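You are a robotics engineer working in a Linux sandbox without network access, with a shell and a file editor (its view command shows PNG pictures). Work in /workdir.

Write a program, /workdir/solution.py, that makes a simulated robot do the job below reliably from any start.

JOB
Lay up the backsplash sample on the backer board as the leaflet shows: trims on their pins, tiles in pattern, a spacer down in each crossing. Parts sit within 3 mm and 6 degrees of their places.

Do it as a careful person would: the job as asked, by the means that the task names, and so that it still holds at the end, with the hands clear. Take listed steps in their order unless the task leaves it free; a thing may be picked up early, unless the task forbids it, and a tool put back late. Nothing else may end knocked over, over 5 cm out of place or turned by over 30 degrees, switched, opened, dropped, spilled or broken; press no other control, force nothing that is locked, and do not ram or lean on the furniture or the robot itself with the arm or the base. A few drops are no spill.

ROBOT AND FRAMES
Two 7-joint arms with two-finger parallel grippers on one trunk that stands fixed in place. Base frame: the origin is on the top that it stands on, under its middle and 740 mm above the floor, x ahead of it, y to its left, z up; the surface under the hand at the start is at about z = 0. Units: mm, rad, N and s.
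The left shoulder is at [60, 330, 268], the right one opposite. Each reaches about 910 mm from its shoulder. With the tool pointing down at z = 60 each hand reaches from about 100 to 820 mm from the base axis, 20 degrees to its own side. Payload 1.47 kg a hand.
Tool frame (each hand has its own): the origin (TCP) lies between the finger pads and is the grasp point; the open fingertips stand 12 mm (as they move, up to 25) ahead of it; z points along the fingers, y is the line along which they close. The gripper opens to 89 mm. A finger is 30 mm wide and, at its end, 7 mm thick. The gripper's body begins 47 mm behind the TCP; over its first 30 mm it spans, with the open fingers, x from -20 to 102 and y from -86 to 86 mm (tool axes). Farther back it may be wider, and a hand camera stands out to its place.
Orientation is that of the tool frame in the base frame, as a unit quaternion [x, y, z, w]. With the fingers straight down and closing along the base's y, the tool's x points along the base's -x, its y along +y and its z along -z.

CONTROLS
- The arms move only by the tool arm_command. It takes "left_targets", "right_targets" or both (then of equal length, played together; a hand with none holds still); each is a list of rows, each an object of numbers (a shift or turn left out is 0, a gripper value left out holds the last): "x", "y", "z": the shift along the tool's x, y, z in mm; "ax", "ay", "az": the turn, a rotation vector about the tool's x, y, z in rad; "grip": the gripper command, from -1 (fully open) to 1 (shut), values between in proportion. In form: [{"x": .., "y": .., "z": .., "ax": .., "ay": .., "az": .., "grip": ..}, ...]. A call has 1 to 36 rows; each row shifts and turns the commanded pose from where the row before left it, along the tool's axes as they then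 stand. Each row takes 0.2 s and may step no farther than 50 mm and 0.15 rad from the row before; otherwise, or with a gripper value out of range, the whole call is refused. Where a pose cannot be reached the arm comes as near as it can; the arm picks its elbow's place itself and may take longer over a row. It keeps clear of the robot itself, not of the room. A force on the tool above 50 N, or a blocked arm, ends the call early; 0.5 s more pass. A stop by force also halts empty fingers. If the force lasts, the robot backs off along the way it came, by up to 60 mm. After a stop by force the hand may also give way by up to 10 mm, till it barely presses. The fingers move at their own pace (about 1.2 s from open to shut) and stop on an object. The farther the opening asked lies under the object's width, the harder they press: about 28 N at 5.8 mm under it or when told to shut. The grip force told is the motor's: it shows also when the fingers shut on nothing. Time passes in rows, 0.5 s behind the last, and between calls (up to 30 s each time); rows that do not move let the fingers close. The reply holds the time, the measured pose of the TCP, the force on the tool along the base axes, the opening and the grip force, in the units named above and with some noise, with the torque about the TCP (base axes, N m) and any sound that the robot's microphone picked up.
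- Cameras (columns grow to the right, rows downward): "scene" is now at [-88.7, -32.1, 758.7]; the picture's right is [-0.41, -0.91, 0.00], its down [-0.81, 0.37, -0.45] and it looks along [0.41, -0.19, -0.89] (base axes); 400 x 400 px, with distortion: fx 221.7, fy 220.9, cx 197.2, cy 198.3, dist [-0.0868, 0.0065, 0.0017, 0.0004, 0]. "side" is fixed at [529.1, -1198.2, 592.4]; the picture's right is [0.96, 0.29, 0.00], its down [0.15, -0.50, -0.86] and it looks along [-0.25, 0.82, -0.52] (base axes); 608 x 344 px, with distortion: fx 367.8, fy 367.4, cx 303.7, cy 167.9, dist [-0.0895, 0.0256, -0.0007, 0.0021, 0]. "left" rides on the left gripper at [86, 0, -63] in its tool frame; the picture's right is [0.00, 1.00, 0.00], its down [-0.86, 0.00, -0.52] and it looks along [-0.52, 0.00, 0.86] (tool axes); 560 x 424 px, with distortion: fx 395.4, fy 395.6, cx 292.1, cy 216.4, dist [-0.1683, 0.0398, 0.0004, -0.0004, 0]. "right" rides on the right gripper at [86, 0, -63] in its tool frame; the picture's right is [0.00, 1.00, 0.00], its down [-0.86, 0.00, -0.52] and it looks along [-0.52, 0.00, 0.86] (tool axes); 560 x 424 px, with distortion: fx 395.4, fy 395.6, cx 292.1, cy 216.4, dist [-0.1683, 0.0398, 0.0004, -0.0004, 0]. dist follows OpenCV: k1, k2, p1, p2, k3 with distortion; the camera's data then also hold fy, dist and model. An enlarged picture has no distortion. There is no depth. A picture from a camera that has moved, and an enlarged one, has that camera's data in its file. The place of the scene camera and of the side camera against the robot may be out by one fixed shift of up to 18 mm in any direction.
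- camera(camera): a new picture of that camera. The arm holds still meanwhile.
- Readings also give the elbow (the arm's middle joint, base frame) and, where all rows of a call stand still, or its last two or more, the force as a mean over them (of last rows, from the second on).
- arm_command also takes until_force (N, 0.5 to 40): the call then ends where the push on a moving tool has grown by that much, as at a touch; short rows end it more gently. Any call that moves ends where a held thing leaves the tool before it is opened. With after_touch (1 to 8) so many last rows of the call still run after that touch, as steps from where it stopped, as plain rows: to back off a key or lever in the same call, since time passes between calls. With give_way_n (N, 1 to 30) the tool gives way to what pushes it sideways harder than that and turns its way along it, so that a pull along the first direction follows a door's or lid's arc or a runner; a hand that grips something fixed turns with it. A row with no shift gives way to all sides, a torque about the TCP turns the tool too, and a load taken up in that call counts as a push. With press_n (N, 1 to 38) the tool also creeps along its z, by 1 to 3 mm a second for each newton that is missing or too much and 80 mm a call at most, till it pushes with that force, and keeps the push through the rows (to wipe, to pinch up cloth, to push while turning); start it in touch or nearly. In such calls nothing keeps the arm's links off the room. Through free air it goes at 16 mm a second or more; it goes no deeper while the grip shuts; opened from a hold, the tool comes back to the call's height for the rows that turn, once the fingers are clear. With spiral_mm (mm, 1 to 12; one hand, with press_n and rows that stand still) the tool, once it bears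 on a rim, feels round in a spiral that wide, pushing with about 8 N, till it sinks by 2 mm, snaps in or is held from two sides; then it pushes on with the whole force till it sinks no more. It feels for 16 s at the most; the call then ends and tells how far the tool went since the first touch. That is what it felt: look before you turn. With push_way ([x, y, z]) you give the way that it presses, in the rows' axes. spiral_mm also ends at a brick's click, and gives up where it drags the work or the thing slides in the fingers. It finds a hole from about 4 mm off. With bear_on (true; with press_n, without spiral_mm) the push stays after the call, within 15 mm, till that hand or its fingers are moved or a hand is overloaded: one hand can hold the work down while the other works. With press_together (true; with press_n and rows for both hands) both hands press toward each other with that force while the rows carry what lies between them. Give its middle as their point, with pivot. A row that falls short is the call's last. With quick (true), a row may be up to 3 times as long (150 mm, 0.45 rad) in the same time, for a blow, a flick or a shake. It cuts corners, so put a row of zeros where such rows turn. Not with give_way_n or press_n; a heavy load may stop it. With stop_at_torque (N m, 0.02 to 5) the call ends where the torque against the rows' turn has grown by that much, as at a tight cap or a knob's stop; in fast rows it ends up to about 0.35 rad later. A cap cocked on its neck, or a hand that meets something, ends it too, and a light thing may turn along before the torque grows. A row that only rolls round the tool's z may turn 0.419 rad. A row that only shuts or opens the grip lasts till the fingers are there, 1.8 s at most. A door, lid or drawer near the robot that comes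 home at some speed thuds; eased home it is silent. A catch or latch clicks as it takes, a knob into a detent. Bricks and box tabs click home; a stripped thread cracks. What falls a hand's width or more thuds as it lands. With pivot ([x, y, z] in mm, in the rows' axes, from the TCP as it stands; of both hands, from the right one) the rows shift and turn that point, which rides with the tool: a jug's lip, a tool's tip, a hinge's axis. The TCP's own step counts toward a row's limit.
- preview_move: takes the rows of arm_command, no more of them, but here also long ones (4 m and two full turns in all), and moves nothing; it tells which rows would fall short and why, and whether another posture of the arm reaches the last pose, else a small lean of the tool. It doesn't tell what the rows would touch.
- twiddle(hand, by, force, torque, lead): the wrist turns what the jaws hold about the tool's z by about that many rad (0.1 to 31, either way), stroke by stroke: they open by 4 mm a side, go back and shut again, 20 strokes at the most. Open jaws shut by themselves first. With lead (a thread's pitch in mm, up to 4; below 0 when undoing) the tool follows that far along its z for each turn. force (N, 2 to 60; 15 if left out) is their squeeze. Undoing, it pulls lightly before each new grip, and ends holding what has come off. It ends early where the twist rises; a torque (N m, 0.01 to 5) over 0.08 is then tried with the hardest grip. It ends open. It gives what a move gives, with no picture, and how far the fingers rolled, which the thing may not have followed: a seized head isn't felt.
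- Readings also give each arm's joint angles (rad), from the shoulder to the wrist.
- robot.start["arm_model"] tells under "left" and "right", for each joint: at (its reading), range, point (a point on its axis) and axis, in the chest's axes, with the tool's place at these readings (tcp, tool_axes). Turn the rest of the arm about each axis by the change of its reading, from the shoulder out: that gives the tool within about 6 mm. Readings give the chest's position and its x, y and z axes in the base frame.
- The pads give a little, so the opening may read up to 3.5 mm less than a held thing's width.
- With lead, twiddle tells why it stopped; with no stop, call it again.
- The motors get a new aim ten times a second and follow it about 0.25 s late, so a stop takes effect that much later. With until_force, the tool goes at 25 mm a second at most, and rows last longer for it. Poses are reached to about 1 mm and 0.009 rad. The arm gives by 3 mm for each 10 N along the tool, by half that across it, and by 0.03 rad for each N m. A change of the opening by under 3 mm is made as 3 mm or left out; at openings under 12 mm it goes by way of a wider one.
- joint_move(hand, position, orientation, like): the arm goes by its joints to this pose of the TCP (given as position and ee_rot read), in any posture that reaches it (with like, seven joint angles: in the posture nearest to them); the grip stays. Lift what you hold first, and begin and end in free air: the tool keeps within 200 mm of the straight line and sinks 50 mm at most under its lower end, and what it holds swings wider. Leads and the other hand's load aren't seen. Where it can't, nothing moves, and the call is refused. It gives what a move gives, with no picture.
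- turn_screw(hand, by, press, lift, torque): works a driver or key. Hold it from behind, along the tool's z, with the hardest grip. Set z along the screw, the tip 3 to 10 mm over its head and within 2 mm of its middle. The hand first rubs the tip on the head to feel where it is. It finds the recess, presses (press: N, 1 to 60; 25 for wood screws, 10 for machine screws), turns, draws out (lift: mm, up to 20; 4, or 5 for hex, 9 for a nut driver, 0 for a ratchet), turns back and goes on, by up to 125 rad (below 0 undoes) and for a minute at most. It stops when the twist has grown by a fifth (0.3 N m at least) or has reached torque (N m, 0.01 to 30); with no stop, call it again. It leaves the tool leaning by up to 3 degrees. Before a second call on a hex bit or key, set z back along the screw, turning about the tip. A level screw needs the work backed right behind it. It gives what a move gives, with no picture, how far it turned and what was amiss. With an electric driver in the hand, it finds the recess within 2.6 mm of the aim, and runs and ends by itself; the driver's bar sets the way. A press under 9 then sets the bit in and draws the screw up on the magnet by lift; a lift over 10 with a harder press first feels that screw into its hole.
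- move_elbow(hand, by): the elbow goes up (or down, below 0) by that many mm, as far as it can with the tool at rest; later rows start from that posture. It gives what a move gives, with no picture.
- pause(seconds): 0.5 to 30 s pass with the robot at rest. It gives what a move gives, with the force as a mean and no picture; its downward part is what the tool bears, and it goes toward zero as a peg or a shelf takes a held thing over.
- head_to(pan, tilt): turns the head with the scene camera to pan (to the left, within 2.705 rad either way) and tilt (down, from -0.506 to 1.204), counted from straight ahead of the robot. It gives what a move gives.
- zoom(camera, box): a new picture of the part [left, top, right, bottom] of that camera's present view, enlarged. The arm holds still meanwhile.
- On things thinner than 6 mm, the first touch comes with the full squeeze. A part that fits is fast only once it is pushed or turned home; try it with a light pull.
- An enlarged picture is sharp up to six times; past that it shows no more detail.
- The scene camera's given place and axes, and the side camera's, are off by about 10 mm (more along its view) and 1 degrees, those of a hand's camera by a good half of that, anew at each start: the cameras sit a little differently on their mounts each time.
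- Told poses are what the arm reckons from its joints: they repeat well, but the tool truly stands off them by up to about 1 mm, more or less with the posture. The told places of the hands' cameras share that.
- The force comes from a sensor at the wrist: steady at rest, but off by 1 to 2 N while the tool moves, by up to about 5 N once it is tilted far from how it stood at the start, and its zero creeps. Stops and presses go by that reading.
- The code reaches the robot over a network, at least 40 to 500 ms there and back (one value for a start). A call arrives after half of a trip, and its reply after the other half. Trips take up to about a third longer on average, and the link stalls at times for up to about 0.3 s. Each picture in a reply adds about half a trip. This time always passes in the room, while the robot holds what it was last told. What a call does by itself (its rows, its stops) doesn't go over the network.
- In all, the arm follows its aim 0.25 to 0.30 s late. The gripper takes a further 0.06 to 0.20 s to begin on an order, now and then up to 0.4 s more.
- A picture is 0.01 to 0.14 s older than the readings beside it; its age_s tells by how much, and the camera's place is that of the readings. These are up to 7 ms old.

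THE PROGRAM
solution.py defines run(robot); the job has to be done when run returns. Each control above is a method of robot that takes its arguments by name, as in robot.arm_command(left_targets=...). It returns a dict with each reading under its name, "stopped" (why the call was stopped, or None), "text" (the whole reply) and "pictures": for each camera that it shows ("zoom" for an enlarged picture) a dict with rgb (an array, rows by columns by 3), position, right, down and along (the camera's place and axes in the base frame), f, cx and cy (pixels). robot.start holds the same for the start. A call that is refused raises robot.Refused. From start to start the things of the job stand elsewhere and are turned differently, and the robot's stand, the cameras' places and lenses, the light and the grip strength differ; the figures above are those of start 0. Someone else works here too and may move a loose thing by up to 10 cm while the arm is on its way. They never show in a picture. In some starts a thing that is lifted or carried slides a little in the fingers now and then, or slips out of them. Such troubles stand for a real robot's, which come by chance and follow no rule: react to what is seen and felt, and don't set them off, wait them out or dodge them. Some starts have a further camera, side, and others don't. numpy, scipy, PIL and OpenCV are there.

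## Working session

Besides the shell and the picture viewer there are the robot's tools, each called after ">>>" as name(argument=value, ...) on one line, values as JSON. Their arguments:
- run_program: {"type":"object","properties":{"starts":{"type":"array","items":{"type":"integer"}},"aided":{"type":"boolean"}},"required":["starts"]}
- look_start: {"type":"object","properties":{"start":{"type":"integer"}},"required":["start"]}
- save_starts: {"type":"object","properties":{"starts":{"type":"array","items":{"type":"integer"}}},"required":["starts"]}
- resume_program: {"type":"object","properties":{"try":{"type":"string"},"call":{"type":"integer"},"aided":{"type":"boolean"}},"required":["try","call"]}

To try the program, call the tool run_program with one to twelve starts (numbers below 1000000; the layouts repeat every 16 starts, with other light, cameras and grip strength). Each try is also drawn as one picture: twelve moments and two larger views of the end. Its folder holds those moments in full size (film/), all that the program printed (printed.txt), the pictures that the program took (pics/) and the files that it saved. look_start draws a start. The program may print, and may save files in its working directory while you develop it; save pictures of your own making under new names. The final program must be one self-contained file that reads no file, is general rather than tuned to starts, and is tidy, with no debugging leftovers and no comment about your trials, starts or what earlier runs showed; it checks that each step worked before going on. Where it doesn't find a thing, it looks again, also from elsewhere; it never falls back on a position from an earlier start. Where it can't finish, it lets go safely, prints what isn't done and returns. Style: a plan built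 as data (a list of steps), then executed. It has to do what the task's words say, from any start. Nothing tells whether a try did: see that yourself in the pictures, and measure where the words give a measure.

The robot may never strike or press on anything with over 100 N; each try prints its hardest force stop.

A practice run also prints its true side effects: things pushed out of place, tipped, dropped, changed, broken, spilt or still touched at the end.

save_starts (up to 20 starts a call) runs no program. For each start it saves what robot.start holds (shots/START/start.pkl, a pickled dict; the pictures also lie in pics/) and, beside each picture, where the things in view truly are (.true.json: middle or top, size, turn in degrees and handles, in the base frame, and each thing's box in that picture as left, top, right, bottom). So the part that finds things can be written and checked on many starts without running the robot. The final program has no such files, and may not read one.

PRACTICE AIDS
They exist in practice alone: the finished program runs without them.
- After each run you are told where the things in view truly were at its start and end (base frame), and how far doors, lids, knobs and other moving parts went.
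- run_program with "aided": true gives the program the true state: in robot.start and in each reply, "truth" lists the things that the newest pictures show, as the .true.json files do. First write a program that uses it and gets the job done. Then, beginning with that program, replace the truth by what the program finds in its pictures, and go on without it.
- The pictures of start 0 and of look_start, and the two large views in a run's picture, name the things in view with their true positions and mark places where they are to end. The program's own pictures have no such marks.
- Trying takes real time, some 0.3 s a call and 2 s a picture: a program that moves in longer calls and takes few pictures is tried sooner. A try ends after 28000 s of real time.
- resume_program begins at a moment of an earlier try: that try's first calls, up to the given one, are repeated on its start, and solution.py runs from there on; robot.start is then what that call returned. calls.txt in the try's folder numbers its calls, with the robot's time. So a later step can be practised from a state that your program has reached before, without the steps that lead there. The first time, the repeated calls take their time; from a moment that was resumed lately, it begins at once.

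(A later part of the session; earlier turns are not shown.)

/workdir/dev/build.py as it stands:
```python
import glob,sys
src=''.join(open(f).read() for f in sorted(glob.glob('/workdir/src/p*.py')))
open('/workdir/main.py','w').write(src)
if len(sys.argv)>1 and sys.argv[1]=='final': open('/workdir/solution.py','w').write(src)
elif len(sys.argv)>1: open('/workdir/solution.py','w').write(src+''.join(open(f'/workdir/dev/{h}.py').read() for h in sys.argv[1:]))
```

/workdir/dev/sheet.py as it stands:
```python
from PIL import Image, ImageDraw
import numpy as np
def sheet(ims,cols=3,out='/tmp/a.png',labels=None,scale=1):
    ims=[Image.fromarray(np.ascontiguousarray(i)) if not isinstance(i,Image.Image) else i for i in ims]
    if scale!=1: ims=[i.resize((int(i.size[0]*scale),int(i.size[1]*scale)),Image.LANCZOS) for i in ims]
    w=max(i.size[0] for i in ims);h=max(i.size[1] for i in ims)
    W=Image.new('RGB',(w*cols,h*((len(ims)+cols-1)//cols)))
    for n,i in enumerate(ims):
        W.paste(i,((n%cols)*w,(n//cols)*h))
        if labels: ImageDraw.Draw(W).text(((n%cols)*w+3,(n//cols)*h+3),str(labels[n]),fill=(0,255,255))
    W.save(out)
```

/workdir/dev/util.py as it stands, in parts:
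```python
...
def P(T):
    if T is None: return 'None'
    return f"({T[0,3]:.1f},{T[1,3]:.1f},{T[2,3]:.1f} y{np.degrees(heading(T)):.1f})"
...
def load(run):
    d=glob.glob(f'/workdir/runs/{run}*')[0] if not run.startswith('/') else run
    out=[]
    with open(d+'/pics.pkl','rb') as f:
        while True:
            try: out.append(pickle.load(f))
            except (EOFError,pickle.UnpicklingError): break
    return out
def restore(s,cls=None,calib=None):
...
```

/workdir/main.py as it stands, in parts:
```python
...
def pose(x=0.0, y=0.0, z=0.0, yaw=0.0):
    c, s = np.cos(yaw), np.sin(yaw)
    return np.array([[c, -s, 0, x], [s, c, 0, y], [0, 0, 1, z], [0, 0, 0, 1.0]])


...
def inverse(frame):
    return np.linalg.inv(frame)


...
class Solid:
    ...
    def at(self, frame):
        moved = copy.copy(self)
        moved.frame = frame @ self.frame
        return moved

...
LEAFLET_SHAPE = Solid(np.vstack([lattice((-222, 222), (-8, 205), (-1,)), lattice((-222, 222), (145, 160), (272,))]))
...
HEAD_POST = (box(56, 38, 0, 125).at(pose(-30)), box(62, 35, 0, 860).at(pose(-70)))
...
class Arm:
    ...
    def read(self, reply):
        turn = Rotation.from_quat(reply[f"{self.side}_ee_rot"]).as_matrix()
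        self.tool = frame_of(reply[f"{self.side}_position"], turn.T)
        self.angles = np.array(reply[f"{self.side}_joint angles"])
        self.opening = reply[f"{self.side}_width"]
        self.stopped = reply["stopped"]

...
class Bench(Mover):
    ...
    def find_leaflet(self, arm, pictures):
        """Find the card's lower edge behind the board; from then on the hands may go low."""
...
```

```bash
cd /workdir && dev/L 045_start682 95 150; echo; dev/L 045_start677 100 230 | cut -c1-200
```

```text
[ 100.1 c46] INJECT bump
[ 100.1 c46] SETBACK test
[ 105.2 c48] enter 250 routes -> right cost -11.6 (615.2,-81.3,350.0 y-30.0)
[ 105.2 c49] picture #17 right
[ 107.9 c50] enter 250 routes -> right cost -10.8 (546.9,-149.6,350.0 y-30.0)
[ 107.9 c51] picture #18 right
[ 113.3 c52] enter 250 routes -> right cost -11.4 (273.5,-13.0,350.0 y180.0)
[ 113.3 c53] picture #19 right
[ 115.8 c54] enter 250 routes -> right cost -10.9 (341.9,-81.3,350.0 y-150.0)
[ 115.8 c55] picture #20 right
[ 118.4 c56] enter 250 routes -> right cost -11.7 (410.2,-13.0,350.0 y-150.0)
[ 118.4 c57] picture #21 right
[ 121.1 c58] enter 250 routes -> right cost -10.5 (341.9,55.4,350.0 y180.0)
[ 121.1 c59] picture #22 right
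[ 123.8 c60] enter 250 routes -> right cost -11.4 (410.2,123.7,350.0 y150.0)
[ 123.8 c61] picture #23 right
[ 126.5 c62] enter 250 routes -> right cost -10.4 (478.5,55.4,350.0 y150.0)
[ 126.5 c63] picture #24 right
[ 126.5 c63] SETBACK the leaflet was not found
[ 132.2 c66] enter 48 routes -> right cost 3.0 (437.1,-385.7,100.0 y13.0) (437.1,-385.7,26.8 y13.0) (437.1,-385.7,71.8 y13.0) (336.7,286.6,71.8 y-4.8) (336.7,286.6,53.8 y
[ 132.2 c67] picture #25 right
[ 132.2 c67] note wanted (432.0,-387.4,0.0 y12.9) #25 green:2 white:3 blue :3 trim:2 space:4
[ 134.8 c69] enter 24 routes -> right cost 3.2 (436.9,-386.3,100.0 y12.9) (436.9,-386.3,26.8 y12.9) (436.9,-386.3,71.8 y12.9) (336.7,286.6,71.8 y-4.8) (336.7,286.6,53.8 y
[ 136.6 c71] picture #26 right
[ 136.6 c71] note wanted (431.8,-387.3,0.0 y12.9) #26 green:2 white:3 blue :3 trim:2 space:4
[ 140.6 c72] feel_down by 28.0 short 0.3
[ 142.9 c73] pick_up trim (431.8,-387.3,0.0 y12.9) hold (5.0,0.0,27.3 y0.0) w 16.1 TRUE [432.0, -388.0, 6.0] y-77.0 t0

[ 104.3 c54] INJECT bump
[ 104.3 c54] SETBACK test
[ 114.1 c57] enter 248 routes -> left cost -12.0 (518.4,-36.6,350.0 y90.0)
[ 114.1 c58] picture #16 left
[ 115.7 c59] enter 247 routes -> left cost -11.6 (450.1,-105.0,350.0 y120.0)
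[ 115.7 c60] picture #17 left
[ 117.3 c61] enter 246 routes -> left cost -11.5 (381.8,-36.6,350.0 y90.0)
[ 117.3 c62] picture #18 left
[ 119.1 c63] enter 244 routes -> left cost -11.1 (450.1,-105.0,350.0 y60.0)
[ 119.1 c64] picture #19 left
[ 125.6 c65] enter 244 routes -> left cost -11.9 (245.1,-105.0,350.0 y120.0)
[ 125.6 c66] picture #20 left
[ 132.4 c67] enter 242 routes -> left cost -12.0 (586.8,31.7,350.0 y90.0)
[ 132.4 c68] picture #21 left
[ 134.6 c69] enter 242 routes -> left cost -11.7 (313.4,31.7,350.0 y90.0)
[ 134.6 c70] picture #22 left
[ 139.4 c71] enter 241 routes -> left cost -11.5 (313.4,-241.6,350.0 y-120.0)
[ 139.4 c72] picture #23 left
[ 139.4 c72] SETBACK the leaflet was not found
[ 139.4 c72] enter 48 routes -> NONE
[ 139.4 c72] move_aside -> False
[ 150.8 c76] enter 100 routes -> left cost 4.4 (37.9,-216.0,101.5 y70.9 tilt-0.0,20.1) (37.9,-216.0,41.5 y70.9 tilt-0.0,20.1) (52.7,-173.5,41.5 y70.9 tilt-0.0,20.1) [cpu 
[ 150.8 c77] picture #24 left
[ 150.8 c77] note wanted (37.1,-215.0,0.0 y26.4) #24 green:3 white:4 blue :3 trim:2 space:6
[ 152.1 c79] enter 100 routes -> left cost 4.2 (36.5,-215.8,101.5 y56.4 tilt0.0,20.1) (36.5,-215.8,41.5 y56.4 tilt0.0,20.1) (51.3,-173.3,41.5 y56.4 tilt0.0,20.1)
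[ 152.1 c79] drag trim [-15.77 -42.15] (36.5,-215.8,41.5 y56.4 tilt0.0,20.1)
[ 154.5 c81] feel_down by 12.0 short 5.6
[ 158.8 c84] picture #25 left
[ 158.8 c84] note wanted (51.5,-174.2,0.0 y26.0) #25 green:3 white:4 blue :3 trim:2 space:6
[ 158.8 c84] drag_clear -> True [cpu 3.45]
[ 160.9 c86] enter 48 routes -> left cost 3.2 (56.0,-172.0,100.0 y26.0) (56.0,-172.0,26.8 y26.0) (56.0,-172.0,71.8 y26.0) (590.4,-10.6,71.8 y-88.6) (590.4,-10.6,53.8 y-88
[ 160.9 c87] picture #26 left
[ 160.9 c87] measure ODD #26 trim (51.7,-175.6,-0.1 y26.0 tilt-7.9,-0.2)
[ 160.9 c87] note wanted (51.7,-175.6,-0.1 y26.0 tilt-7.9,-0.2) #26 green:3 white:4 blue :3 trim:2 space:6 [cpu 1.79]
[ 163.7 c89] enter 24 routes -> left cost 3.1 (56.2,-173.4,99.9 y26.0) (54.3,-169.8,28.9 y26.0 tilt-7.9,-0.2) (56.2,-173.4,74.3 y26.0) (590.2,-0.7,74.3 y91.4) (590.2,-0.7
[ 164.9 c91] picture #27 left
[ 164.9 c91] note wanted (51.2,-174.2,0.0 y25.9) #27 green:3 white:4 blue :3 trim:2 space:6
[ 168.4 c93] feel_down by 28.0 short -0.4
[ 169.6 c94] pick_up trim (51.2,-174.2,-0.1 y25.9 tilt-7.9,-0.2) hold (5.0,0.1,28.8 y0.0) w 16.8 TRUE [53.0, -174.0, 6.0] y-64.0 t0
[ 183.9 c100] picture #28 left
[ 183.9 c100] in_hand #28 hold (3.8,-0.8,30.6 y-0.4) 86/97 pin29
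[ 183.9 c100] fit_board #28 hits 85/85 pin25 d [-1.06 -0.49 -0. 0.06 -0.1 0.05]
[ 184.8 c102] picture #29 left
[ 184.8 c102] in_hand #29 hold (3.9,-0.5,30.4 y-0.4) 82/88 pin28
[ 184.8 c102] fit_board #29 hits 89/89 pin22 d [-1.21 -0.51 0.01 0.02 -0.1 -0.01]
[ 184.8 c102] line_up goal (590.0,-3.3,42.4 y90.9) from (590.5,-4.2,57.0 y91.0)
[ 188.3 c105] feel_down by 15.0 short 1.9
[ 190.7 c108] picture #30 left
[ 190.7 c108] fit_board #30 hits 139/141 pin51 d [-1.26 -0.36 0.29 0.1 -0.02 0.08]
[ 190.7 c108] gauge #30 trim (-168.5,3.2,12.0 y90.1) 175/176 pin60 TRUE [590.0, -8.0, 19.0] y1.0 t0
[ 190.7 c108] finish ----- left trim
[ 190.7 c108] lay ===== left trim: (-168.5,3.2,12.0 y90.1) misfit 0.93 [cpu 6.06]
[ 190.7 c108] enter 24 routes -> NONE
[ 190.7 c108] move_aside -> False
[ 195.0 c110] travel FAILED left (-2.2,173.4,101.5 y-124.2 tilt-0.0,20.1) [ 1.92 -0.6 0.1 2.93 0. 1.15 -0.17] [cpu 11.25]
[ 217.0 c115] enter 102 routes -> left cost 2.8 (-2.2,173.4,101.5 y55.8 tilt0.0,-20.1) (-2.2,173.4,41.5 y55.8 tilt0.0,-20.1) (95.7,153.2,41.5 y55.8 tilt0.0,-20.1) [cpu 12
[ 217.0 c116] picture #31 left
[ 217.0 c116] note wanted (-4.8,172.8,0.0 y55.7) #31 green:3 white:4 blue :3 trim:1 space:6
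[ 218.0 c118] enter 102 routes -> left cost 2.8 (-4.2,173.6,101.5 y55.7 tilt0.0,-20.1) (-4.2,173.6,41.5 y55.7 tilt0.0,-20.1) (93.7,153.3,41.5 y55.7 tilt0.0,-20.1)
[ 218.0 c118] drag trim [-97.4 22.66] (-4.2,173.6,41.5 y55.7 tilt0.0,-20.1)
[ 220.4 c120] feel_down by 12.0 short 6.0
[ 226.9 c123] picture #32 left
[ 226.9 c123] SETBACK the trim is not where it was
```

```bash
cd /workdir && sed -n 1192,1420p solution.py
```

```text
class Bench(Mover):
    """Finds the board, the leaflet and the loose parts, and keeps track of them."""

    def __init__(self, robot):
        super().__init__(robot)
        self.board = None
        self.leaflet = None
        self.loose = []
        self.laid = {}              # step: its part's pose in the board's frame
        self.viewpoints = []
        self.cells = None           # points all over the bench round the board
        self.is_table = None        # at which of them the table's wood has been seen
        self.is_surveyed = False

    def low_things(self, but=None):
        solids = [part.solid for part in self.loose if part is not but]
        return solids + self.board_solids(self.board) if self.board is not None else solids

    def board_solids(self, board):
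        laid = [step.kind.body.at(board @ at) for step, at in self.laid.items()]
        return [SLAB.at(board), BATTEN.at(board), *laid]

    def spacer_solids(self):
        laid = [SPACER.body.at(self.board @ at) for step, at in self.laid.items() if step.kind is SPACER]
        return laid + [part.solid for part in self.loose if part.kind.is_spacer]

    def on_board(self, part):
        return SLAB.at(self.board).distance(apply(at_height(level(part.at), 1), part.kind.footprint(-3))).min() == 0

    @staticmethod
    def ground(points, solids):
        """The height of the highest of the solids under each point."""
        middle = points.mean(axis=0)
        reach = norm(points - middle).max() + 40
        return np.max([np.zeros(len(points)),
                       *(solid.top(points) for solid in solids if solid.distance(middle) < reach)], axis=0)

    def resting(self, kind, at, solids):
        """The pose in which a part comes to rest at this place, on the table and the solids."""
        spots = kind.footprint(-2)
        heights = self.ground(apply(level(at), spots), solids)
        if np.ptp(heights) < 1:
            return at_height(level(at), heights.max())
        rise_x, rise_y, z = linprog((0, 0, 1), -(spots + (0, 0, 1)), -heights, bounds=(None, None)).x
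        return at_height(level(at), z) @ twist([0, 0, 0, *np.arctan([rise_y, -rise_x]), 0])

    def screens(self):
        """The tall things that stand in the way of a view."""
        solids = [*HEAD_POST, *(arm.column_shape for arm in self.arms)]
        return solids if self.leaflet is None else [*solids, LEAFLET_SHAPE.at(self.leaflet)]

    # Choosing views.

    def look_at(self, points, height, weights=None, arm=None, yaw=None):
        """Take a picture, from a place not used before, that shows as many of the points as can be."""
        weights = np.ones(len(points)) if weights is None else weights
        points, weights = points[weights > 0], weights[weights > 0]
        yaws = np.arange(12) * PI / 6 if yaw is None else yaw + np.array([-0.6, -0.3, 0, 0.3, 0.6])
        lows, highs = points.min(axis=0) - 250, points.max(axis=0) + 250
        places = lattice(*(np.arange(lows[k], highs[k], height / 6 + 10) for k in (0, 1)), yaws)
        radii = [norm(places[:, :2] - each.base) for each in ([arm] if arm else self.arms)]
        places = places[np.any([(radius > 230) & (radius < 740 - height / 3.3) for radius in radii], axis=0)]
        places = places[places[:, 0] > -80]
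        for used_by, used in self.viewpoints:
            if arm in (None, used_by) and abs(used[2, 3] - height) < 40:
                places = places[(norm(places[:, :2] - used[:2, 3]) > 70)
                                | (np.abs(wrap(places[:, 2] - heading(used))) > 0.7)]
        ahead = np.stack([np.cos(places[:, 2]), np.sin(places[:, 2])], axis=1)
        aside, eyes, drop = ahead[:, ::-1] * (-1, 1), places[:, :2] + 86 * ahead, height + 64
        back = ((eyes * ahead).sum(axis=1)[:, None] - ahead @ points[:, :2].T) / drop
        side = np.abs((eyes * aside).sum(axis=1)[:, None] - aside @ points[:, :2].T) / drop
        worth = np.clip(np.minimum(np.minimum(back * 10, (1 - back) * 6), (0.58 + 0.3 * back - side) * 6), 0, 1)
        routes = []
        for k in np.argsort(worth @ weights)[::-1][:250]:
            hidden = np.any([solid.hides((*eyes[k], drop), points) for solid in self.screens()], axis=0)
            tool = pose(*places[k, :2], height, places[k, 2]) @ FINGERS_DOWN
            routes.append(Route([tool], WIDEST, -(worth[k] * ~hidden) @ weights, arm))
        best = min((route.cost for route in routes), default=0)
        route = self.enter([replace(route, cost=-12 * route.cost / best) for route in routes if route.cost < 0])
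        if route is None:
            return None
        self.viewpoints.append((route.arm, route.stops[0]))
        return route.arm.picture()

    def sweep(self, points, height, weights=None, most=16):
        """Pictures from one place after another till all the points have been seen."""
        weights = np.ones(len(points)) if weights is None else weights.copy()
        for _ in range(most):
            picture = self.look_at(points, height, weights) if weights.max() > 0.05 else None
            if picture is None:
                return
            yield picture
            shown = [picture.shows(points + shift, self.screens()) & (norm(points - picture.eye) < 1.5 * picture.eye[2])
                     for shift in lattice((-25, 25), (-25, 25), (0,))]
            weights *= np.where(np.all(shown, axis=0), 0, np.where(np.any(shown, axis=0), 0.3, 0.93))

    # The board.

    def spot_board(self, picture):
        """The board's rough pose in a picture and how sure that is."""
        view = TopView(picture, BOARD_TOP, 5, self.screens())
        grey = has_hue(view.tones, ((-0.14, 0.11), (-0.14, 0.13))) & view.valid
        seeds = cv2.blur((grey | ~view.valid).astype(np.float32), (31, 31)) > (0.0 if self.laid else 0.8)
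        seeds &= cv2.blur(grey.astype(np.float32), (61, 61)) > 0.1
        found = view.scan(BOARD_PROBES, NOT_WOOD, seeds, np.arange(0, 2 * PI, 0.05), 0.45)
        return found[0] if found else (None, 0)

    def board_points(self, board):
        return apply(board, lattice(np.linspace(-215, 215, 11), np.linspace(-145, 145, 7), (BOARD_TOP,)))

    def find_board(self):
        front = lattice(np.arange(100, 701, 50), np.arange(-600, 601, 50), (0,))
        weights = np.exp(-(norm(front - (330, 0, 0)) / 500) ** 2)
        for picture in itertools.chain(self.sweep(front, SAFE_HEIGHT, weights), self.sweep(front, SAFE_HEIGHT)):
            board, sureness = self.spot_board(picture)
            for _ in range(2):
                if board is not None and sureness < 0.8:
                    picture = self.look_at(self.board_points(board), SAFE_HEIGHT)
                    board, sureness = self.spot_board(picture) if picture else (None, 0)
            if sureness > (0.58 if self.laid else 0.72):
                self.board = board
                return
        raise Setback("the board was not found")

    def fit_board(self, picture, guess, spreads, reach, covers=()):
        """Fit the board together with the parts that are laid on it."""
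        bodies, sketch = self.board_solids(np.eye(4)), BOARD_SKETCH
        for body in bodies[2:]:
            sketch = sketch[body.distance(sketch[:, 0]) > 4.5]
        sketch = np.concatenate([sketch] + [placed_sketch(at, laid.kind.model.sketch)
                                            for laid, at in self.laid.items() if laid.kind is not SPACER])
        solids = [*self.screens(), *(solid.grown(3) for solid in (*covers, *(p.solid for p in self.loose)))]
        return picture.fit(Model(sketch, bodies), guess, spreads, reach, solids, pivot=picture.tool)

    def locate_board(self, picture, guess, spreads, reach):
        """Fit the board from a rough guess, and from others round it if that does not agree well."""
        fits = []
        for shift in sorted(lattice(*[(-1.3 * reach, 0, 1.3 * reach)] * 2, (0,)), key=norm):
            fit = self.fit_board(picture, pose(*shift) @ guess, spreads, reach)
            fits.append(self.fit_board(picture, fit.at, spreads, reach / 2) if fit.support < 0.85 else fit)
            if fits[-1].support > 0.85:
                break
        return max(fits, key=lambda each: each.merit)

    def calibrate(self, arm, views):
        """Work out from pictures of the board how the hand's camera sits, and where the board is."""
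        def errors(change):
            board = self.board @ pose(change[6], change[7], 0, change[8])
            return np.concatenate([picture.errors(match, board, picture.told @ twist(own) @ twist(change[:6]))
                                   for (picture, match), own in zip(views, change[9:].reshape(-1, 6))])

        spreads = np.concatenate([spread(6, 6, 8, 0.6, 0.6, 0.6), (15, 15, 0.05),
                                  *[spread(0.5, 0.5, 0.5, 0.08, 0.08, 0.08)] * len(views)])
        change = settle(errors, spreads, 20)
        arm.mount, arm.board = twist(change[:6]), self.board @ pose(change[6], change[7], 0, change[8])

    def learn_camera(self, arm, views, height, yaws):
        """Add views of the board to an arm's calibration.  Gives their pictures."""
        pictures = []
        for yaw in yaws:
            picture = self.look_at(self.board_points(self.board), height, arm=arm, yaw=yaw)
            if picture is None:
                continue
            pictures.append(picture)
            guess = self.board if arm.board is None else arm.board
            loose = spread(8, 8, 6, 0.8, 0.8, 1.5) / (1 if len(views) < 2 else 2)
            fit = self.locate_board(picture, guess, loose, 16 if len(views) < 2 else 10)
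            if fit.hits < 100 or fit.support < 0.7:
                continue
            face = apply(fit.at, lattice(np.linspace(-170, 170, 25), np.linspace(-80, 100, 13), (BOARD_TOP,)))
            face = face[picture.shows(face, self.screens())]
            if not views and len(face):
                arm.grey = arm.grey + np.median(picture.tones(face), axis=0)
            views.append((picture, fit.match))
            self.calibrate(arm, views)
        return pictures

    def register(self, picture, covers=()):
        """The board's pose as this very picture shows it."""
        fit = self.fit_board(picture, picture.arm.board, spread(1.2, 1.2, 0.8, 0.25, 0.25, 0.4), 3.5, covers)
        if fit.support < 0.4 and fit.match.in_view > 25:
            raise Setback("the board is not where it was")
        return fit.at

    def refind_board(self):
        """Follow the board to where it has been moved, and see whether the leaflet has moved too."""
        before = self.board
        self.find_board()
        self.board = turned_like(self.board, before, PI)
        for height, reach in ((SAFE_HEIGHT, 16), (160, 6)):
            self.add_to_worktop(self.board_points(self.board))
            picture = self.look_at(self.board_points(self.board), height)
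            fit = picture and self.locate_board(picture, self.board, spread(8, 8, 1, 0.2, 0.2, 3), reach)
            if not fit or fit.support < 0.55:
                self.board = before
                raise Setback("the board was not found again")
            self.board = at_height(level(fit.at), 0)
        for arm in self.arms:
            arm.board = self.board @ inverse(before) @ arm.board
        self.find_leaflet(self.active, [])

    # The leaflet.

    def find_leaflet(self, arm, pictures):
        """Find the card's lower edge behind the board; from then on the hands may go low."""
        behind = apply(self.board, lattice(np.arange(-340, 341, 40), (170, 210, 250), (0,)))
        yaws = heading(self.board) + np.arange(-0.4, 0.41, 0.02)
        more = (self.look_at(behind, SAFE_HEIGHT, arm=arm) for _ in range(8))
        fits = []
        for picture in filter(None, itertools.chain(pictures, more)):
            view = TopView(picture, 3, 4, self.screens())
            local = apply(inverse(self.board), view.points)
            seeds = (np.abs(local[..., 0]) < 260) & (np.abs(local[..., 1] - 250) < 110)
            for guess, _ in view.scan(LEAFLET_PROBES, NOT_WOOD, seeds, yaws, 0.5)[:1]:
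                fit = picture.fit(CARD_MODEL, guess, spread(10, 5, 0.3, 0.1, 0.1, 2), 14, self.screens())
                corners = picture.shows(apply(fit.at, lattice((-225, 225), (0,), (0,))), self.screens())
                fits.append((fit.merit * (1 + corners.sum()), fit.at))
                behind = apply(fit.at, lattice(np.linspace(-260, 260, 9), (-30, 30), (0,)))
            if fits and fits[-1][0] > 125:
                break
        if not fits:
            raise Setback("the leaflet was not found")
        self.leaflet = max(fits, key=lambda entry: entry[0])[1]
        self.tall = [*HEAD_POST, CARD.at(self.leaflet), CARD_FOOT.at(self.leaflet)]
        self.add_to_worktop(self.board_points(self.board))

    # The loose parts.
```

```bash
cd /workdir && sed -n 1570,1660p solution.py; cat dev/show.py | head -40; cat dev/leaflet_eval.py | head -60
```

```text
    def lacking(self):
        needed = [step.kind for step in self.open_steps()]
        have = [part.kind.upright for part in self.loose]
        return [kind for kind in KINDS if have.count(kind) < needed.count(kind)]

    def search(self, kinds, near=None):
        """Look over the bench, first round a place if one is given, till no part of these kinds is lacking."""
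        free = np.min([solid.distance(self.cells) for solid in (*self.screens(), SLAB.at(self.board))], axis=0) > 0
        weights = free * np.exp(-(norm(self.cells - self.board[:3, 3]) / 550) ** 2)
        sweeps = [self.sweep(self.cells, height, weights) for height in (SURVEY_HEIGHT, 0.7 * SURVEY_HEIGHT)]
        if near is not None:
            self.viewpoints = []
            around = lattice(np.arange(-120, 121, 30), np.arange(-120, 121, 30), (0,))
            sweeps.insert(0, self.sweep(around[norm(around) < 125] + (*near[:2], 0), 200, most=3))
        pictures = itertools.chain(*sweeps)
        while set(self.lacking()) & set(kinds):
            picture = next(pictures, None)
            if picture is None:
                return
            self.note(picture)

    def survey(self):
        for arm in self.arms:
            self.withdraw(arm, SAFE_HEIGHT)
        for arm in sorted(self.arms, key=lambda each: -abs(each.polar(each.tool)[1])):
            self.park(arm)
        self.find_board()
        cells = apply(self.board, lattice(np.arange(-600, 601, 40), np.arange(-440, 441, 40), (0,)))
        self.cells = cells[np.min([norm(cells[:, :2] - arm.base) for arm in self.arms], axis=0) < REACH]
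        self.is_table = np.zeros(len(self.cells), bool)
        pictures = []
        for arm in sorted(self.arms, key=lambda each: each.polar(self.board)[0]):
            views, outward = [], arm.polar(self.board)[1]
            pictures += self.learn_camera(arm, views, SAFE_HEIGHT, outward + np.array([-1.6, 1.6]))
            if self.leaflet is None:
                self.board = self.board if arm.board is None else arm.board
                self.find_leaflet(arm, list(pictures))
            for height in (160, 230, 160):
                pictures += self.learn_camera(arm, views, height, outward + np.array([2.4, 0.8, -0.8, -2.4]))
                if len(views) > 3:
                    break
            else:
                raise Setback(f"the {arm.side} camera could not be calibrated")
        for picture in pictures:
            self.note(picture)
        self.search(KINDS)
        self.is_surveyed = True


# ------------------------------------------------------------------------------- handling parts

HOVER_HEIGHT = 15.0         # a held part is lined up this far over its place
SLID = spread(5, 0.4, 2, 0.5, 0.005, 0.5)               # how a part may have shifted between the pads
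SPACER_SLID = spread(3, 0.4, 0.02, 0.005, 0.005, 4)
TIPPED = spread(0, 0, 2, 0.5, 5, 0)
DRAG_LEANS = (0, -0.35, 0.35, 0.6, 0.75)


class Handler(Bench):
    """Picks parts up, carries them, sets them down and slides them."""

    def __init__(self, robot):
        super().__init__(robot)
        self.held = None            # the route on which a part is in the fingers
        self.snags = []             # grasps on the way to which a finger met something unseen
        self.variety = 0.0          # grows with each setback, so that other routes get their turn
        self.chance = np.random.default_rng(0)

    def carry_routes(self, part, place=None, plain=False, taken_as=None):
        """Ways to pick a part up and, if a place is given, to set it down there."""
        kind, flat, routes = taken_as or part.kind, level(part.at), []
        grips = [(kind.shifts[0], kind.leans[0], 12)] if plain else itertools.product(kind.shifts, kind.leans, (12, 6))
        turns = [0] if place is None else np.arange(0, 2 * PI, kind.symmetry)
        tip_height = kind.tip_height + 2.5 * (tilt(part.at) > 0.02)
        for (shift, lean, room), side, turn in itertools.product(grips, range(kind.sides), turns):
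            hold = (pose(yaw=2 * PI * side / kind.sides) @ pose(shift, 0, tip_height + 11 * abs(lean))
                    @ FINGERS_DOWN @ pitched(lean) @ pose(z=-fingertip(kind.width)))
            if any(alike(part.at @ hold, snag, 12, 25) for snag in self.snags):
                continue
            stops = [at_height(flat @ hold, LOOK_HEIGHT + flat[2, 3]), part.at @ hold,
                     at_height(flat, CARRY_HEIGHT) @ hold]
            cost = abs(shift) / 10 + 40 * abs(lean) + (12 - room) / 3 + self.variety * self.chance.random()
            if place is not None:
                above = at_height(place @ pose(yaw=turn), CARRY_HEIGHT)
                end = place @ pose(yaw=turn) @ kind.righting
                stops += [above @ hold, raised(end, HOVER_HEIGHT) @ hold, end @ hold]
                cost += apart(flat, end) / 300 + abs(wrap(heading(above) - heading(flat))) / 3
                if not kind.is_spacer and (end @ hold)[:2, 0] @ (end - self.board)[:2, 3] > 50:
                    cost += 2.5         # from outside, the camera would see the trim in front of the tile's end
            routes.append(Route(stops, kind.width + room, cost, part=part, hold=hold, width=kind.width, turn=turn))
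        return routes
import sys; sys.path.insert(0,'/workdir/dev')
from util import *
# usage: show.py run:n run:n ... ; draws known loose parts
ims=[];lab=[];C={}
for a in sys.argv[1:]:
    run,n=a.split(':'); run=run if '_' in run else glob.glob(f'/workdir/runs/*_start{run}')[-1].split('/')[-1]
    if run not in C: C[run]={s['n']:s for s in load(run)}
    for k in n.split(','):
        b,pic=restore(C[run][int(k)]); nxt=C[run].get(int(k)+1,C[run][int(k)]); K={x.name:x for x in (*KINDS,*FALLEN.values())}
        items=[(K[nm].body.at(at),(255,0,255)) for nm,at,_ in nxt['loose']]+[(s,(0,255,255)) for s in b.tall[2:]]
        ims.append(draw(pic,items)); lab.append(f'{run[-3:]} #{k}')
sheet(ims,cols=min(3,len(ims)),out='/tmp/v.png',labels=lab)
"""Has the leaflet moved during a run?  Early against late fits."""
import sys,os; sys.path.insert(0,'/workdir/dev')
from util import *
from multiprocessing import Pool
cv2.setNumThreads(1)
def one(d):
    S=load(d); R=[]
    for s in S:
        if s['leaflet'] is None or s['n']<8 or s['tool'][2,3]<95: continue
        b,pic=restore(s,calib=dict([x for x in S if x['side']==s['side']][-1]))
        if pic.shows(apply(b.leaflet,CARD_MODEL.sketch[:,0])).sum()<20: continue
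        f=pic.fit(CARD_MODEL,b.leaflet,spread(10,5,0.3,0.1,0.1,2),14)
        rel=inverse(b.leaflet)@f.at
        if f.hits>20 and f.support>0.7: R.append((s['t'],rel[0,3] if f.pinning>5 else np.nan,rel[1,3],np.degrees(heading(rel))))
    R=np.array(R); 
    if len(R)<4: return d[-12:]+' few'
    e,l=R[R[:,0]<130],R[R[:,0]>0.75*R[-1,0]]
    return f"{d[-12:]} last t {R[-1,0]:.0f}/{S[-1]['t']:.0f} n {len(e)},{len(l)} change {np.nanmedian(l[:,1:],axis=0)-np.nanmedian(e[:,1:],axis=0)}"
import warnings; warnings.simplefilter('ignore')
runs=[d for p in sys.argv[1:] for d in sorted(glob.glob(f'/workdir/runs/{p}_*')) if os.path.exists(d+'/pics.pkl')]
with Pool(2) as p: print('\n'.join(p.map(one,runs,1)))
```

```bash
cd /workdir && export OMP_NUM_THREADS=1 && python3 dev/show.py 045_start682:17,18,19,20,21,22 && grep -n "class TopView" -A62 solution.py; sed -n 345,372p solution.py
```

```text
600:class TopView:
601-    """A picture as seen from straight above, on the plane z, in cells of the given size."""
602-
603-    def __init__(self, picture, z, cell, solids):
604-        eye, way = picture.eye, picture.camera[:3, 2]
605-        half = 1.15 * (eye[2] - z)
606-        middle = eye + way * (z - eye[2]) / way[2]
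607-        steps = np.arange(-half, half, cell)
608-        self.cell = cell
609-        self.points = middle + np.stack(np.meshgrid(steps, steps, [0.0], indexing="ij"), axis=-1)[:, :, 0]
610-        self.valid = picture.shows(self.points, solids)
611-        self.tones = cv2.GaussianBlur(picture.sample(picture.pixels(self.points)), (0, 0), 0.8)
612-        self.tones -= picture.arm.grey
613-
614-    def scan(self, probes, tint, seeds, yaws, least):
615-        """Poses, best first, at which the tint falls between the probes' points, with their scores."""
616-        margin = int(norm(probes).max() / self.cell) + 2
617-        values = np.pad(np.where(self.valid, self.tones @ tint, np.nan), margin, constant_values=np.nan)
618-        stride, values = values.shape[1], values.ravel().astype(np.float32)
619-        cells = np.argwhere(seeds)
620-        cells = cells[cells.sum(axis=1) % 2 == 0]
621-        if not len(cells):
622-            return []
623-        starts = ((cells + margin) @ (stride, 1))[:, None]
624-        scores = []
625-        for yaw in yaws:
626-            offsets = np.rint(probes @ pose(yaw=yaw)[:2, :2].T / self.cell).astype(int) @ (stride, 1)
627-            fall = np.clip(values[starts + offsets[:, 0]] - values[starts + offsets[:, 1]], 0, 1)
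628-            scores.append(np.where(np.isnan(fall), 0.15, fall).mean(axis=1))
629-        best_yaw, scores = np.argmax(scores, axis=0), np.max(scores, axis=0)
630-        points, found = self.points[cells[:, 0], cells[:, 1]], []
631-        while scores.max() > least:
632-            best = scores.argmax()
633-            at = pose(*points[best, :2], 0, yaws[best_yaw[best]])
634-            found.append((at, scores[best]))
635-            scores[(np.abs(apply(inverse(at), points)[:, :2]) < np.abs(probes).max(axis=(0, 1))).all(axis=1)] = 0
636-        return found
637-
638-    def guesses(self, kind):
639-        """Rough poses of the parts of a kind."""
640-        coloured = (has_hue(self.tones, kind.hue) & self.valid).astype(np.uint8)
641-        if kind.probes is not None:
642-            window = round(30 / self.cell)
643-            seeds = cv2.blur(coloured.astype(np.float32), (window, window)) > 0.3
644-            yaws = np.arange(0, PI, 3.6 / kind.body.half[0])
645-            return [at for at, _ in self.scan(kind.probes, kind.tint, seeds, yaws, 0.52)]
646-        count, labels = cv2.connectedComponents(coloured)
647-        blobs = [self.points[labels == label] for label in range(1, count)]
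648-        return [pose(*blob.mean(axis=0)[:2]) for blob in blobs if 180 < len(blob) * self.cell ** 2 < 2200]
649-
650-
651-# ---------------------------------------------------------------------------------------- arms
652-
653-WIDEST = 88.9
654-FINGER_THICKNESS = 7.7
655-FINGER_WIDTH = 25.0                 # near its tip
656-WRIST_LENGTH = 247.0                # from the TCP back to the sixth joint
657-UPRIGHT_WRIST = 0.0
658-FLIPPED_WRISTS = (2.8, -2.8)        # angles of the fifth joint with which the hand gets close to its base
659-UPPER_ARM = (*((along, 0, 50) for along in range(0, 251, 50)), *((along, 75, 50) for along in (0, 55, 110)))
660-FOREARM = (*((back, 0, 52) for back in range(0, 351, 50)), (0, -52, 40), (50, -52, 36), (100, -35, 36))
661-HEAD_POST = (box(56, 38, 0, 125).at(pose(-30)), box(62, 35, 0, 860).at(pose(-70)))
662-
    [pair for pair in rim_probes(185, 115, 6, 14, 20) if pair[1, 1] > -115]
    + [[(x, -88), (x, -104)] for x in range(-150, 151, 20)]
    + [[(s * 174, y), (s * 146, y)] for s in (-1, 1) for y in (-101, -104, -107, -110)])

# The leaflet is a card that leans back on a foot; its frame lies in the middle of its lower edge.
CARD = box(212, 150, -3, 0).at(twist([0, 75, 130, PI / 3, 0, 0]))
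CARD_FOOT = box(213, 50, 0, 165).at(pose(y=150))
CARD_MODEL = Model(np.array([mark for mark in outline(CARD, NOT_WOOD, 8) if mark[0, 2] < 90]))
LEAFLET_SHAPE = Solid(np.vstack([lattice((-222, 222), (-8, 205), (-1,)), lattice((-222, 222), (145, 160), (272,))]))
LEAFLET_PROBES = np.array(
    [[(x, 7), (x, -7)] for x in range(-200, 201, 20)]
    + [[(s * 202, y), (s * 222, y)] for s in (-1, 1) for y in (3, 6, 9, 12)])

JOINT = 4.0
FINGER_ROOM = 15.0


@dataclass(frozen=True)
class Step:
    """One part and its place on the board."""
    name: str
    kind: Kind
    x: float
    y: float
    yaw: float = 0.0
    lead: float = 0.0           # a tile is set down this far out, for the finger, and pushed home
    then_check: bool = False    # whether the whole board is looked over after this step
```

View /tmp/v.png

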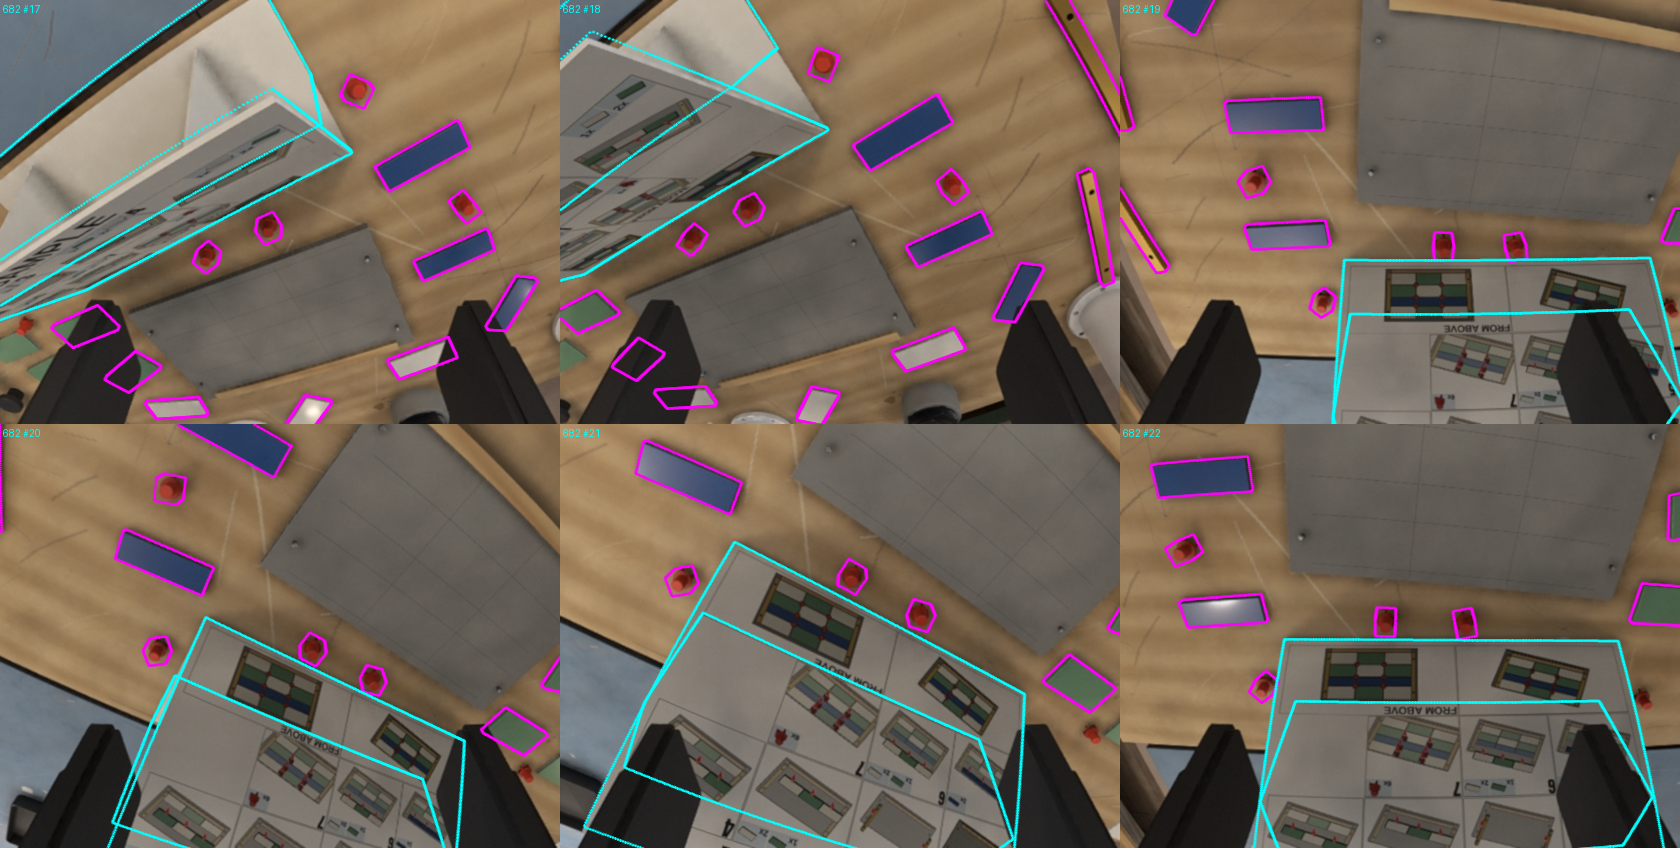

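```bash
cd /workdir && cp -r src /tmp/src_045 && grep -n "def screens" -B1 -A6 src/*.py && cat dev/ed.py && python3 - <<'E'
import sys; sys.path.insert(0,'/workdir/dev')
import glob,re
f=[p for p in glob.glob('/workdir/src/*.py') if 'def find_leaflet' in open(p).read()][0]
s=open(f).read()
old='''    def screens(self):
        """The tall things that stand in the way of a view."""
        solids = [*HEAD_POST, *(arm.column_shape for arm in self.arms)]
        return solids if self.leaflet is None else [*solids, LEAFLET_SHAPE.at(self.leaflet)]
'''
new='''    def posts(self):
        return [*HEAD_POST, *(arm.column_shape for arm in self.arms)]

    def screens(self):
        """The tall things that stand in the way of a view."""
        return self.posts() if self.leaflet is None else [*self.posts(), LEAFLET_SHAPE.at(self.leaflet)]
'''
assert s.count(old)==1; s=s.replace(old,new)
a=s.index('    def find_leaflet'); b=s.index('    # The loose parts.')
blk=s[a:b]; assert blk.count('self.screens()')==3
s=s[:a]+blk.replace('self.screens()','self.posts()')+s[b:]
open(f,'w').write(s); print(f)
E
python3 dev/build.py; sed -n 1,60p dev/util.py
```

```text
src/p6_bench.py-54-
src/p6_bench.py:55:    def screens(self):
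src/p6_bench.py-56-        """The tall things that stand in the way of a view."""
src/p6_bench.py-57-        solids = [*HEAD_POST, *(arm.column_shape for arm in self.arms)]
src/p6_bench.py-58-        return solids if self.leaflet is None else [*solids, LEAFLET_SHAPE.at(self.leaflet)]
src/p6_bench.py-59-
src/p6_bench.py-60-    # Choosing views.
src/p6_bench.py-61-
def sub(f,a,b,n=1):
    import glob
    f=glob.glob(f'/workdir/src/{f}*')[0] if '/' not in f else f
    s=open(f).read(); assert s.count(a)>=1,(f,a); assert n==0 or s.count(a)==1,('many',f,a); open(f,'w').write(s.replace(a,b))
def block(f,start,end,new):
    """replace from the text start up to (not including) the text end"""
    import glob
    f=glob.glob(f'/workdir/src/{f}*')[0] if '/' not in f else f
    s=open(f).read(); i=s.index(start); j=s.index(end,i+1) if end else len(s); open(f,'w').write(s[:i]+new+s[j:])
/workdir/src/p6_bench.py
import sys,pickle,time,json,glob; sys.path[:0]=['/workdir','/workdir/dev']
from main import *
import main
from sheet import sheet
np.set_printoptions(precision=2,suppress=True,linewidth=220)
def P(T):
    if T is None: return 'None'
    return f"({T[0,3]:.1f},{T[1,3]:.1f},{T[2,3]:.1f} y{np.degrees(heading(T)):.1f})"
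class FakeRobot:
    def __init__(s,n): s.start=pickle.load(open(f'/workdir/shots/{n}/start.pkl','rb'))
def draw(pic,items,scale=1.0,base=None):
    im=cv2.resize(pic.rgb,None,fx=scale,fy=scale,interpolation=cv2.INTER_CUBIC) if base is None else base
    for it,col in items:
        if isinstance(it,Solid):
            sk=outline(it,(0,0,0),2); f=np.einsum('nfk,nk->nf',sk[:,2:4],pic.eye-sk[:,0])>0
            px=pic.pixels(sk[f[:,0]!=f[:,1],0])
        elif isinstance(it,Fit):
            for p in it.match.pixels: cv2.circle(im,tuple(np.rint(((p+.5)*scale-.5)*4).astype(int)),3,(255,255,0),-1,cv2.LINE_AA,2)
            px=pic.pixels(apply(it.at,it.match.points))
        else: px=pic.pixels(it)
        for p in px: cv2.circle(im,tuple(np.rint(((p+.5)*scale-.5)*4).astype(int)),3,col,-1,cv2.LINE_AA,2)
    return im
def load(run):
    d=glob.glob(f'/workdir/runs/{run}*')[0] if not run.startswith('/') else run
    out=[]
    with open(d+'/pics.pkl','rb') as f:
        while True:
            try: out.append(pickle.load(f))
            except (EOFError,pickle.UnpicklingError): break
    return out
def restore(s,cls=None,calib=None):
    b=(cls or getattr(main,'Job',Bench))(FakeRobot(0))
    arm=b.arms[s['side']=='right']
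    c=calib or s
    arm.tool,arm.opening,arm.mount,arm.grey,arm.board=s['tool'],s['opening'],c['mount'],c['grey'],c['armboard']
    arm.aim=arm.tool; arm.angles=s['angles']
    b.board,b.leaflet=c['board'],c['leaflet']
    if b.leaflet is not None: b.tall+=[CARD.at(b.leaflet),CARD_FOOT.at(b.leaflet)]
    if b.board is not None:
        b.cells=apply(b.board,lattice(np.arange(-600,601,40),np.arange(-440,441,40),(0,))); b.is_table=np.zeros(len(b.cells),bool)
    K={k.name:k for k in (*KINDS,*FALLEN.values())}; S={t.name:t for t in PLAN}
    S.update({f'row {t.name[-1]}, {t.name[:-9]}':t for t in PLAN})
    b.loose=[Part(K[n],at,d) for n,at,d in s['loose']]; b.laid={S[n]:at for n,at in s['laid'].items()}
    if s.get('worktop') is not None: b.add_to_worktop(s['worktop'])
    elif b.leaflet is not None:
        b.add_to_worktop(b.board_points(b.board))
        for p in b.loose: b.add_to_worktop(apply(p.at,p.kind.footprint(0)))
    b.active=arm; b.is_surveyed=bool(b.laid) or s["n"]>19
    pic=Picture(dict(s['shot'],rgb=cv2.imdecode(s['png'],1)),arm); pic.n=s['n']
    return b,pic
```

```bash
cd /workdir && export OMP_NUM_THREADS=1 && cat > /tmp/refind_eval.py <<'E'
import sys; sys.path.insert(0,'/workdir/dev')
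from util import *
for run,groups in (('045_start682',[range(17,25)]),('045_start677',[range(16,24)])):
    S={s['n']:s for s in load(run)}
    hi=[n for n,s in S.items() if n>30 and abs(s['tool'][2,3]-350)<5]
    for g in groups+[hi]:
        for shift in (pose(),pose(25,-20,0,0.1)):
            b,_=restore(S[g[0]]); true=b.leaflet; b.leaflet=b.leaflet@shift
            pics=iter([restore(S[n])[1] for n in g]); used=[]
            def look(*a,**k):
                p=next(pics,None); used.append(getattr(p,'n',None)); return p
            b.look_at=look
            try: b.find_leaflet(b.active,[]); print(run,used,P(inverse(true)@b.leaflet))
            except Setback as e: print(run,used,e)
E
python3 /tmp/refind_eval.py; dev/L 045_start677 190 300 | cut -c1-220
```

```text
045_start682 [17] (1.5,-4.2,-0.1 y0.1)
045_start682 [17] (1.5,-4.2,-0.1 y0.1)
045_start682 [38] (0.7,-0.4,-0.1 y-0.2)
045_start682 [38] (0.7,-0.4,-0.1 y-0.2)
045_start677 [16] (1.9,-0.3,0.1 y-0.2)
045_start677 [16] (1.9,-0.3,0.1 y-0.2)
045_start677 [40] (1.4,-1.3,-0.0 y-0.4)
045_start677 [40] (1.4,-1.3,-0.0 y-0.4)
[ 190.7 c108] picture #30 left
[ 190.7 c108] fit_board #30 hits 139/141 pin51 d [-1.26 -0.36 0.29 0.1 -0.02 0.08]
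[ 190.7 c108] gauge #30 trim (-168.5,3.2,12.0 y90.1) 175/176 pin60 TRUE [590.0, -8.0, 19.0] y1.0 t0
[ 190.7 c108] finish ----- left trim
[ 190.7 c108] lay ===== left trim: (-168.5,3.2,12.0 y90.1) misfit 0.93 [cpu 6.06]
[ 190.7 c108] enter 24 routes -> NONE
[ 190.7 c108] move_aside -> False
[ 195.0 c110] travel FAILED left (-2.2,173.4,101.5 y-124.2 tilt-0.0,20.1) [ 1.92 -0.6 0.1 2.93 0. 1.15 -0.17] [cpu 11.25]
[ 217.0 c115] enter 102 routes -> left cost 2.8 (-2.2,173.4,101.5 y55.8 tilt0.0,-20.1) (-2.2,173.4,41.5 y55.8 tilt0.0,-20.1) (95.7,153.2,41.5 y55.8 tilt0.0,-20.1) [cpu 12
[ 217.0 c116] picture #31 left
[ 217.0 c116] note wanted (-4.8,172.8,0.0 y55.7) #31 green:3 white:4 blue :3 trim:1 space:6
[ 218.0 c118] enter 102 routes -> left cost 2.8 (-4.2,173.6,101.5 y55.7 tilt0.0,-20.1) (-4.2,173.6,41.5 y55.7 tilt0.0,-20.1) (93.7,153.3,41.5 y55.7 tilt0.0,-20.1)
[ 218.0 c118] drag trim [-97.4 22.66] (-4.2,173.6,41.5 y55.7 tilt0.0,-20.1)
[ 220.4 c120] feel_down by 12.0 short 6.0
[ 226.9 c123] picture #32 left
[ 226.9 c123] SETBACK the trim is not where it was
[ 233.4 c125] enter 250 routes -> left cost -12.0 (646.1,89.1,170.0 y0.0)
[ 233.4 c126] picture #33 left
[ 233.4 c126] fit_board #33 hits 382/415 pin187 d [ 0.8 1.07 0.66 -0.18 -0.1 0.09]
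[ 233.4 c126] note #33 green:3 white:4 blue :3 trim:1 space:6
[ 233.4 c126] doubtful_steps DOUBT []
[ 233.4 c126] enter 24 routes -> NONE
[ 233.4 c126] move_aside -> False
[ 239.7 c129] enter 76 routes -> left cost 3.3 (51.2,156.9,101.5 y-82.6 tilt-0.0,20.1) (51.2,156.9,41.5 y-82.6 tilt-0.0,20.1) (72.4,135.7,41.5 y-82.6 tilt-0.0,20.1)
[ 239.7 c130] picture #34 left
[ 239.7 c130] note wanted (51.7,156.4,0.0 y67.4) #34 green:3 white:4 blue :3 trim:1 space:6
[ 240.7 c132] enter 76 routes -> left cost 3.3 (51.6,157.4,101.5 y-82.6 tilt-0.0,20.1) (51.6,157.4,41.5 y-82.6 tilt-0.0,20.1) (72.8,136.1,41.5 y-82.6 tilt-0.0,20.1)
[ 240.7 c132] drag trim [-20.64 21.77] (51.6,157.4,41.5 y-82.6 tilt-0.0,20.1)
[ 243.0 c134] feel_down by 12.0 short 6.2
[ 246.6 c137] picture #35 left
[ 246.6 c137] note wanted (71.3,139.1,0.0 y64.5) #35 green:3 white:4 blue :3 trim:1 space:6
[ 246.6 c137] drag_clear -> True [cpu 1.44]
[ 271.1 c151] enter 24 routes -> right cost 1.4 (73.5,143.6,100.0 y64.5) (73.5,143.6,26.8 y64.5) (73.5,143.6,71.8 y64.5) (251.5,-8.9,71.8 y91.4) (251.5,-8.9,53.8 y91.4) (
[ 271.1 c152] picture #36 right
[ 271.1 c152] note wanted (72.1,138.6,0.0 y64.2) #36 green:3 white:4 blue :3 trim:1 space:6
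[ 272.2 c154] enter 24 routes -> right cost 1.4 (74.3,143.1,100.0 y64.2) (74.3,143.1,26.8 y64.2) (74.3,143.1,71.8 y64.2) (251.5,-8.9,71.8 y91.4) (251.5,-8.9,53.8 y91.4) (
[ 273.2 c156] picture #37 right
[ 273.2 c156] note wanted (72.1,138.7,0.0 y64.2) #37 green:3 white:4 blue :3 trim:1 space:6
[ 276.5 c157] feel_down by 28.0 short 0.6
[ 277.8 c158] pick_up trim (72.1,138.7,0.0 y64.2) hold (5.0,-0.0,27.3 y0.0) w 16.0 TRUE [72.0, 139.0, 6.0] y-26.0 t0
[ 284.9 c161] picture #38 right
[ 284.9 c161] in_hand #38 hold (5.4,0.0,28.0 y-0.0) 84/87 pin29
[ 284.9 c161] fit_board #38 hits 60/60 pin13 d [-0.61 0.25 -0.36 -0.09 -0.15 -0.02]
[ 284.9 c161] line_up goal (252.4,-8.4,40.4 y91.0) from (251.4,-9.4,54.0 y91.5)
[ 287.6 c163] feel_down by 15.0 short 2.5
[ 289.7 c166] picture #39 right
[ 289.7 c166] fit_board #39 hits 104/104 pin40 d [-0.66 0.25 -0.37 -0.06 -0.07 -0.03]
[ 289.7 c166] gauge #39 trim (169.3,2.4,12.0 y89.9) 170/176 pin56 TRUE [252.0, -13.0, 19.0] y1.0 t0
[ 289.7 c166] finish ----- right trim
[ 289.7 c166] lay ===== right trim: (169.3,2.4,12.0 y89.9) misfit 0.57 [cpu 3.50]
[ 295.2 c169] INJECT bump
[ 295.2 c169] SETBACK test
[ 299.7 c171] enter 243 routes -> right cost -12.0 (586.8,-105.0,350.0 y60.0)
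[ 299.7 c172] picture #40 right
```

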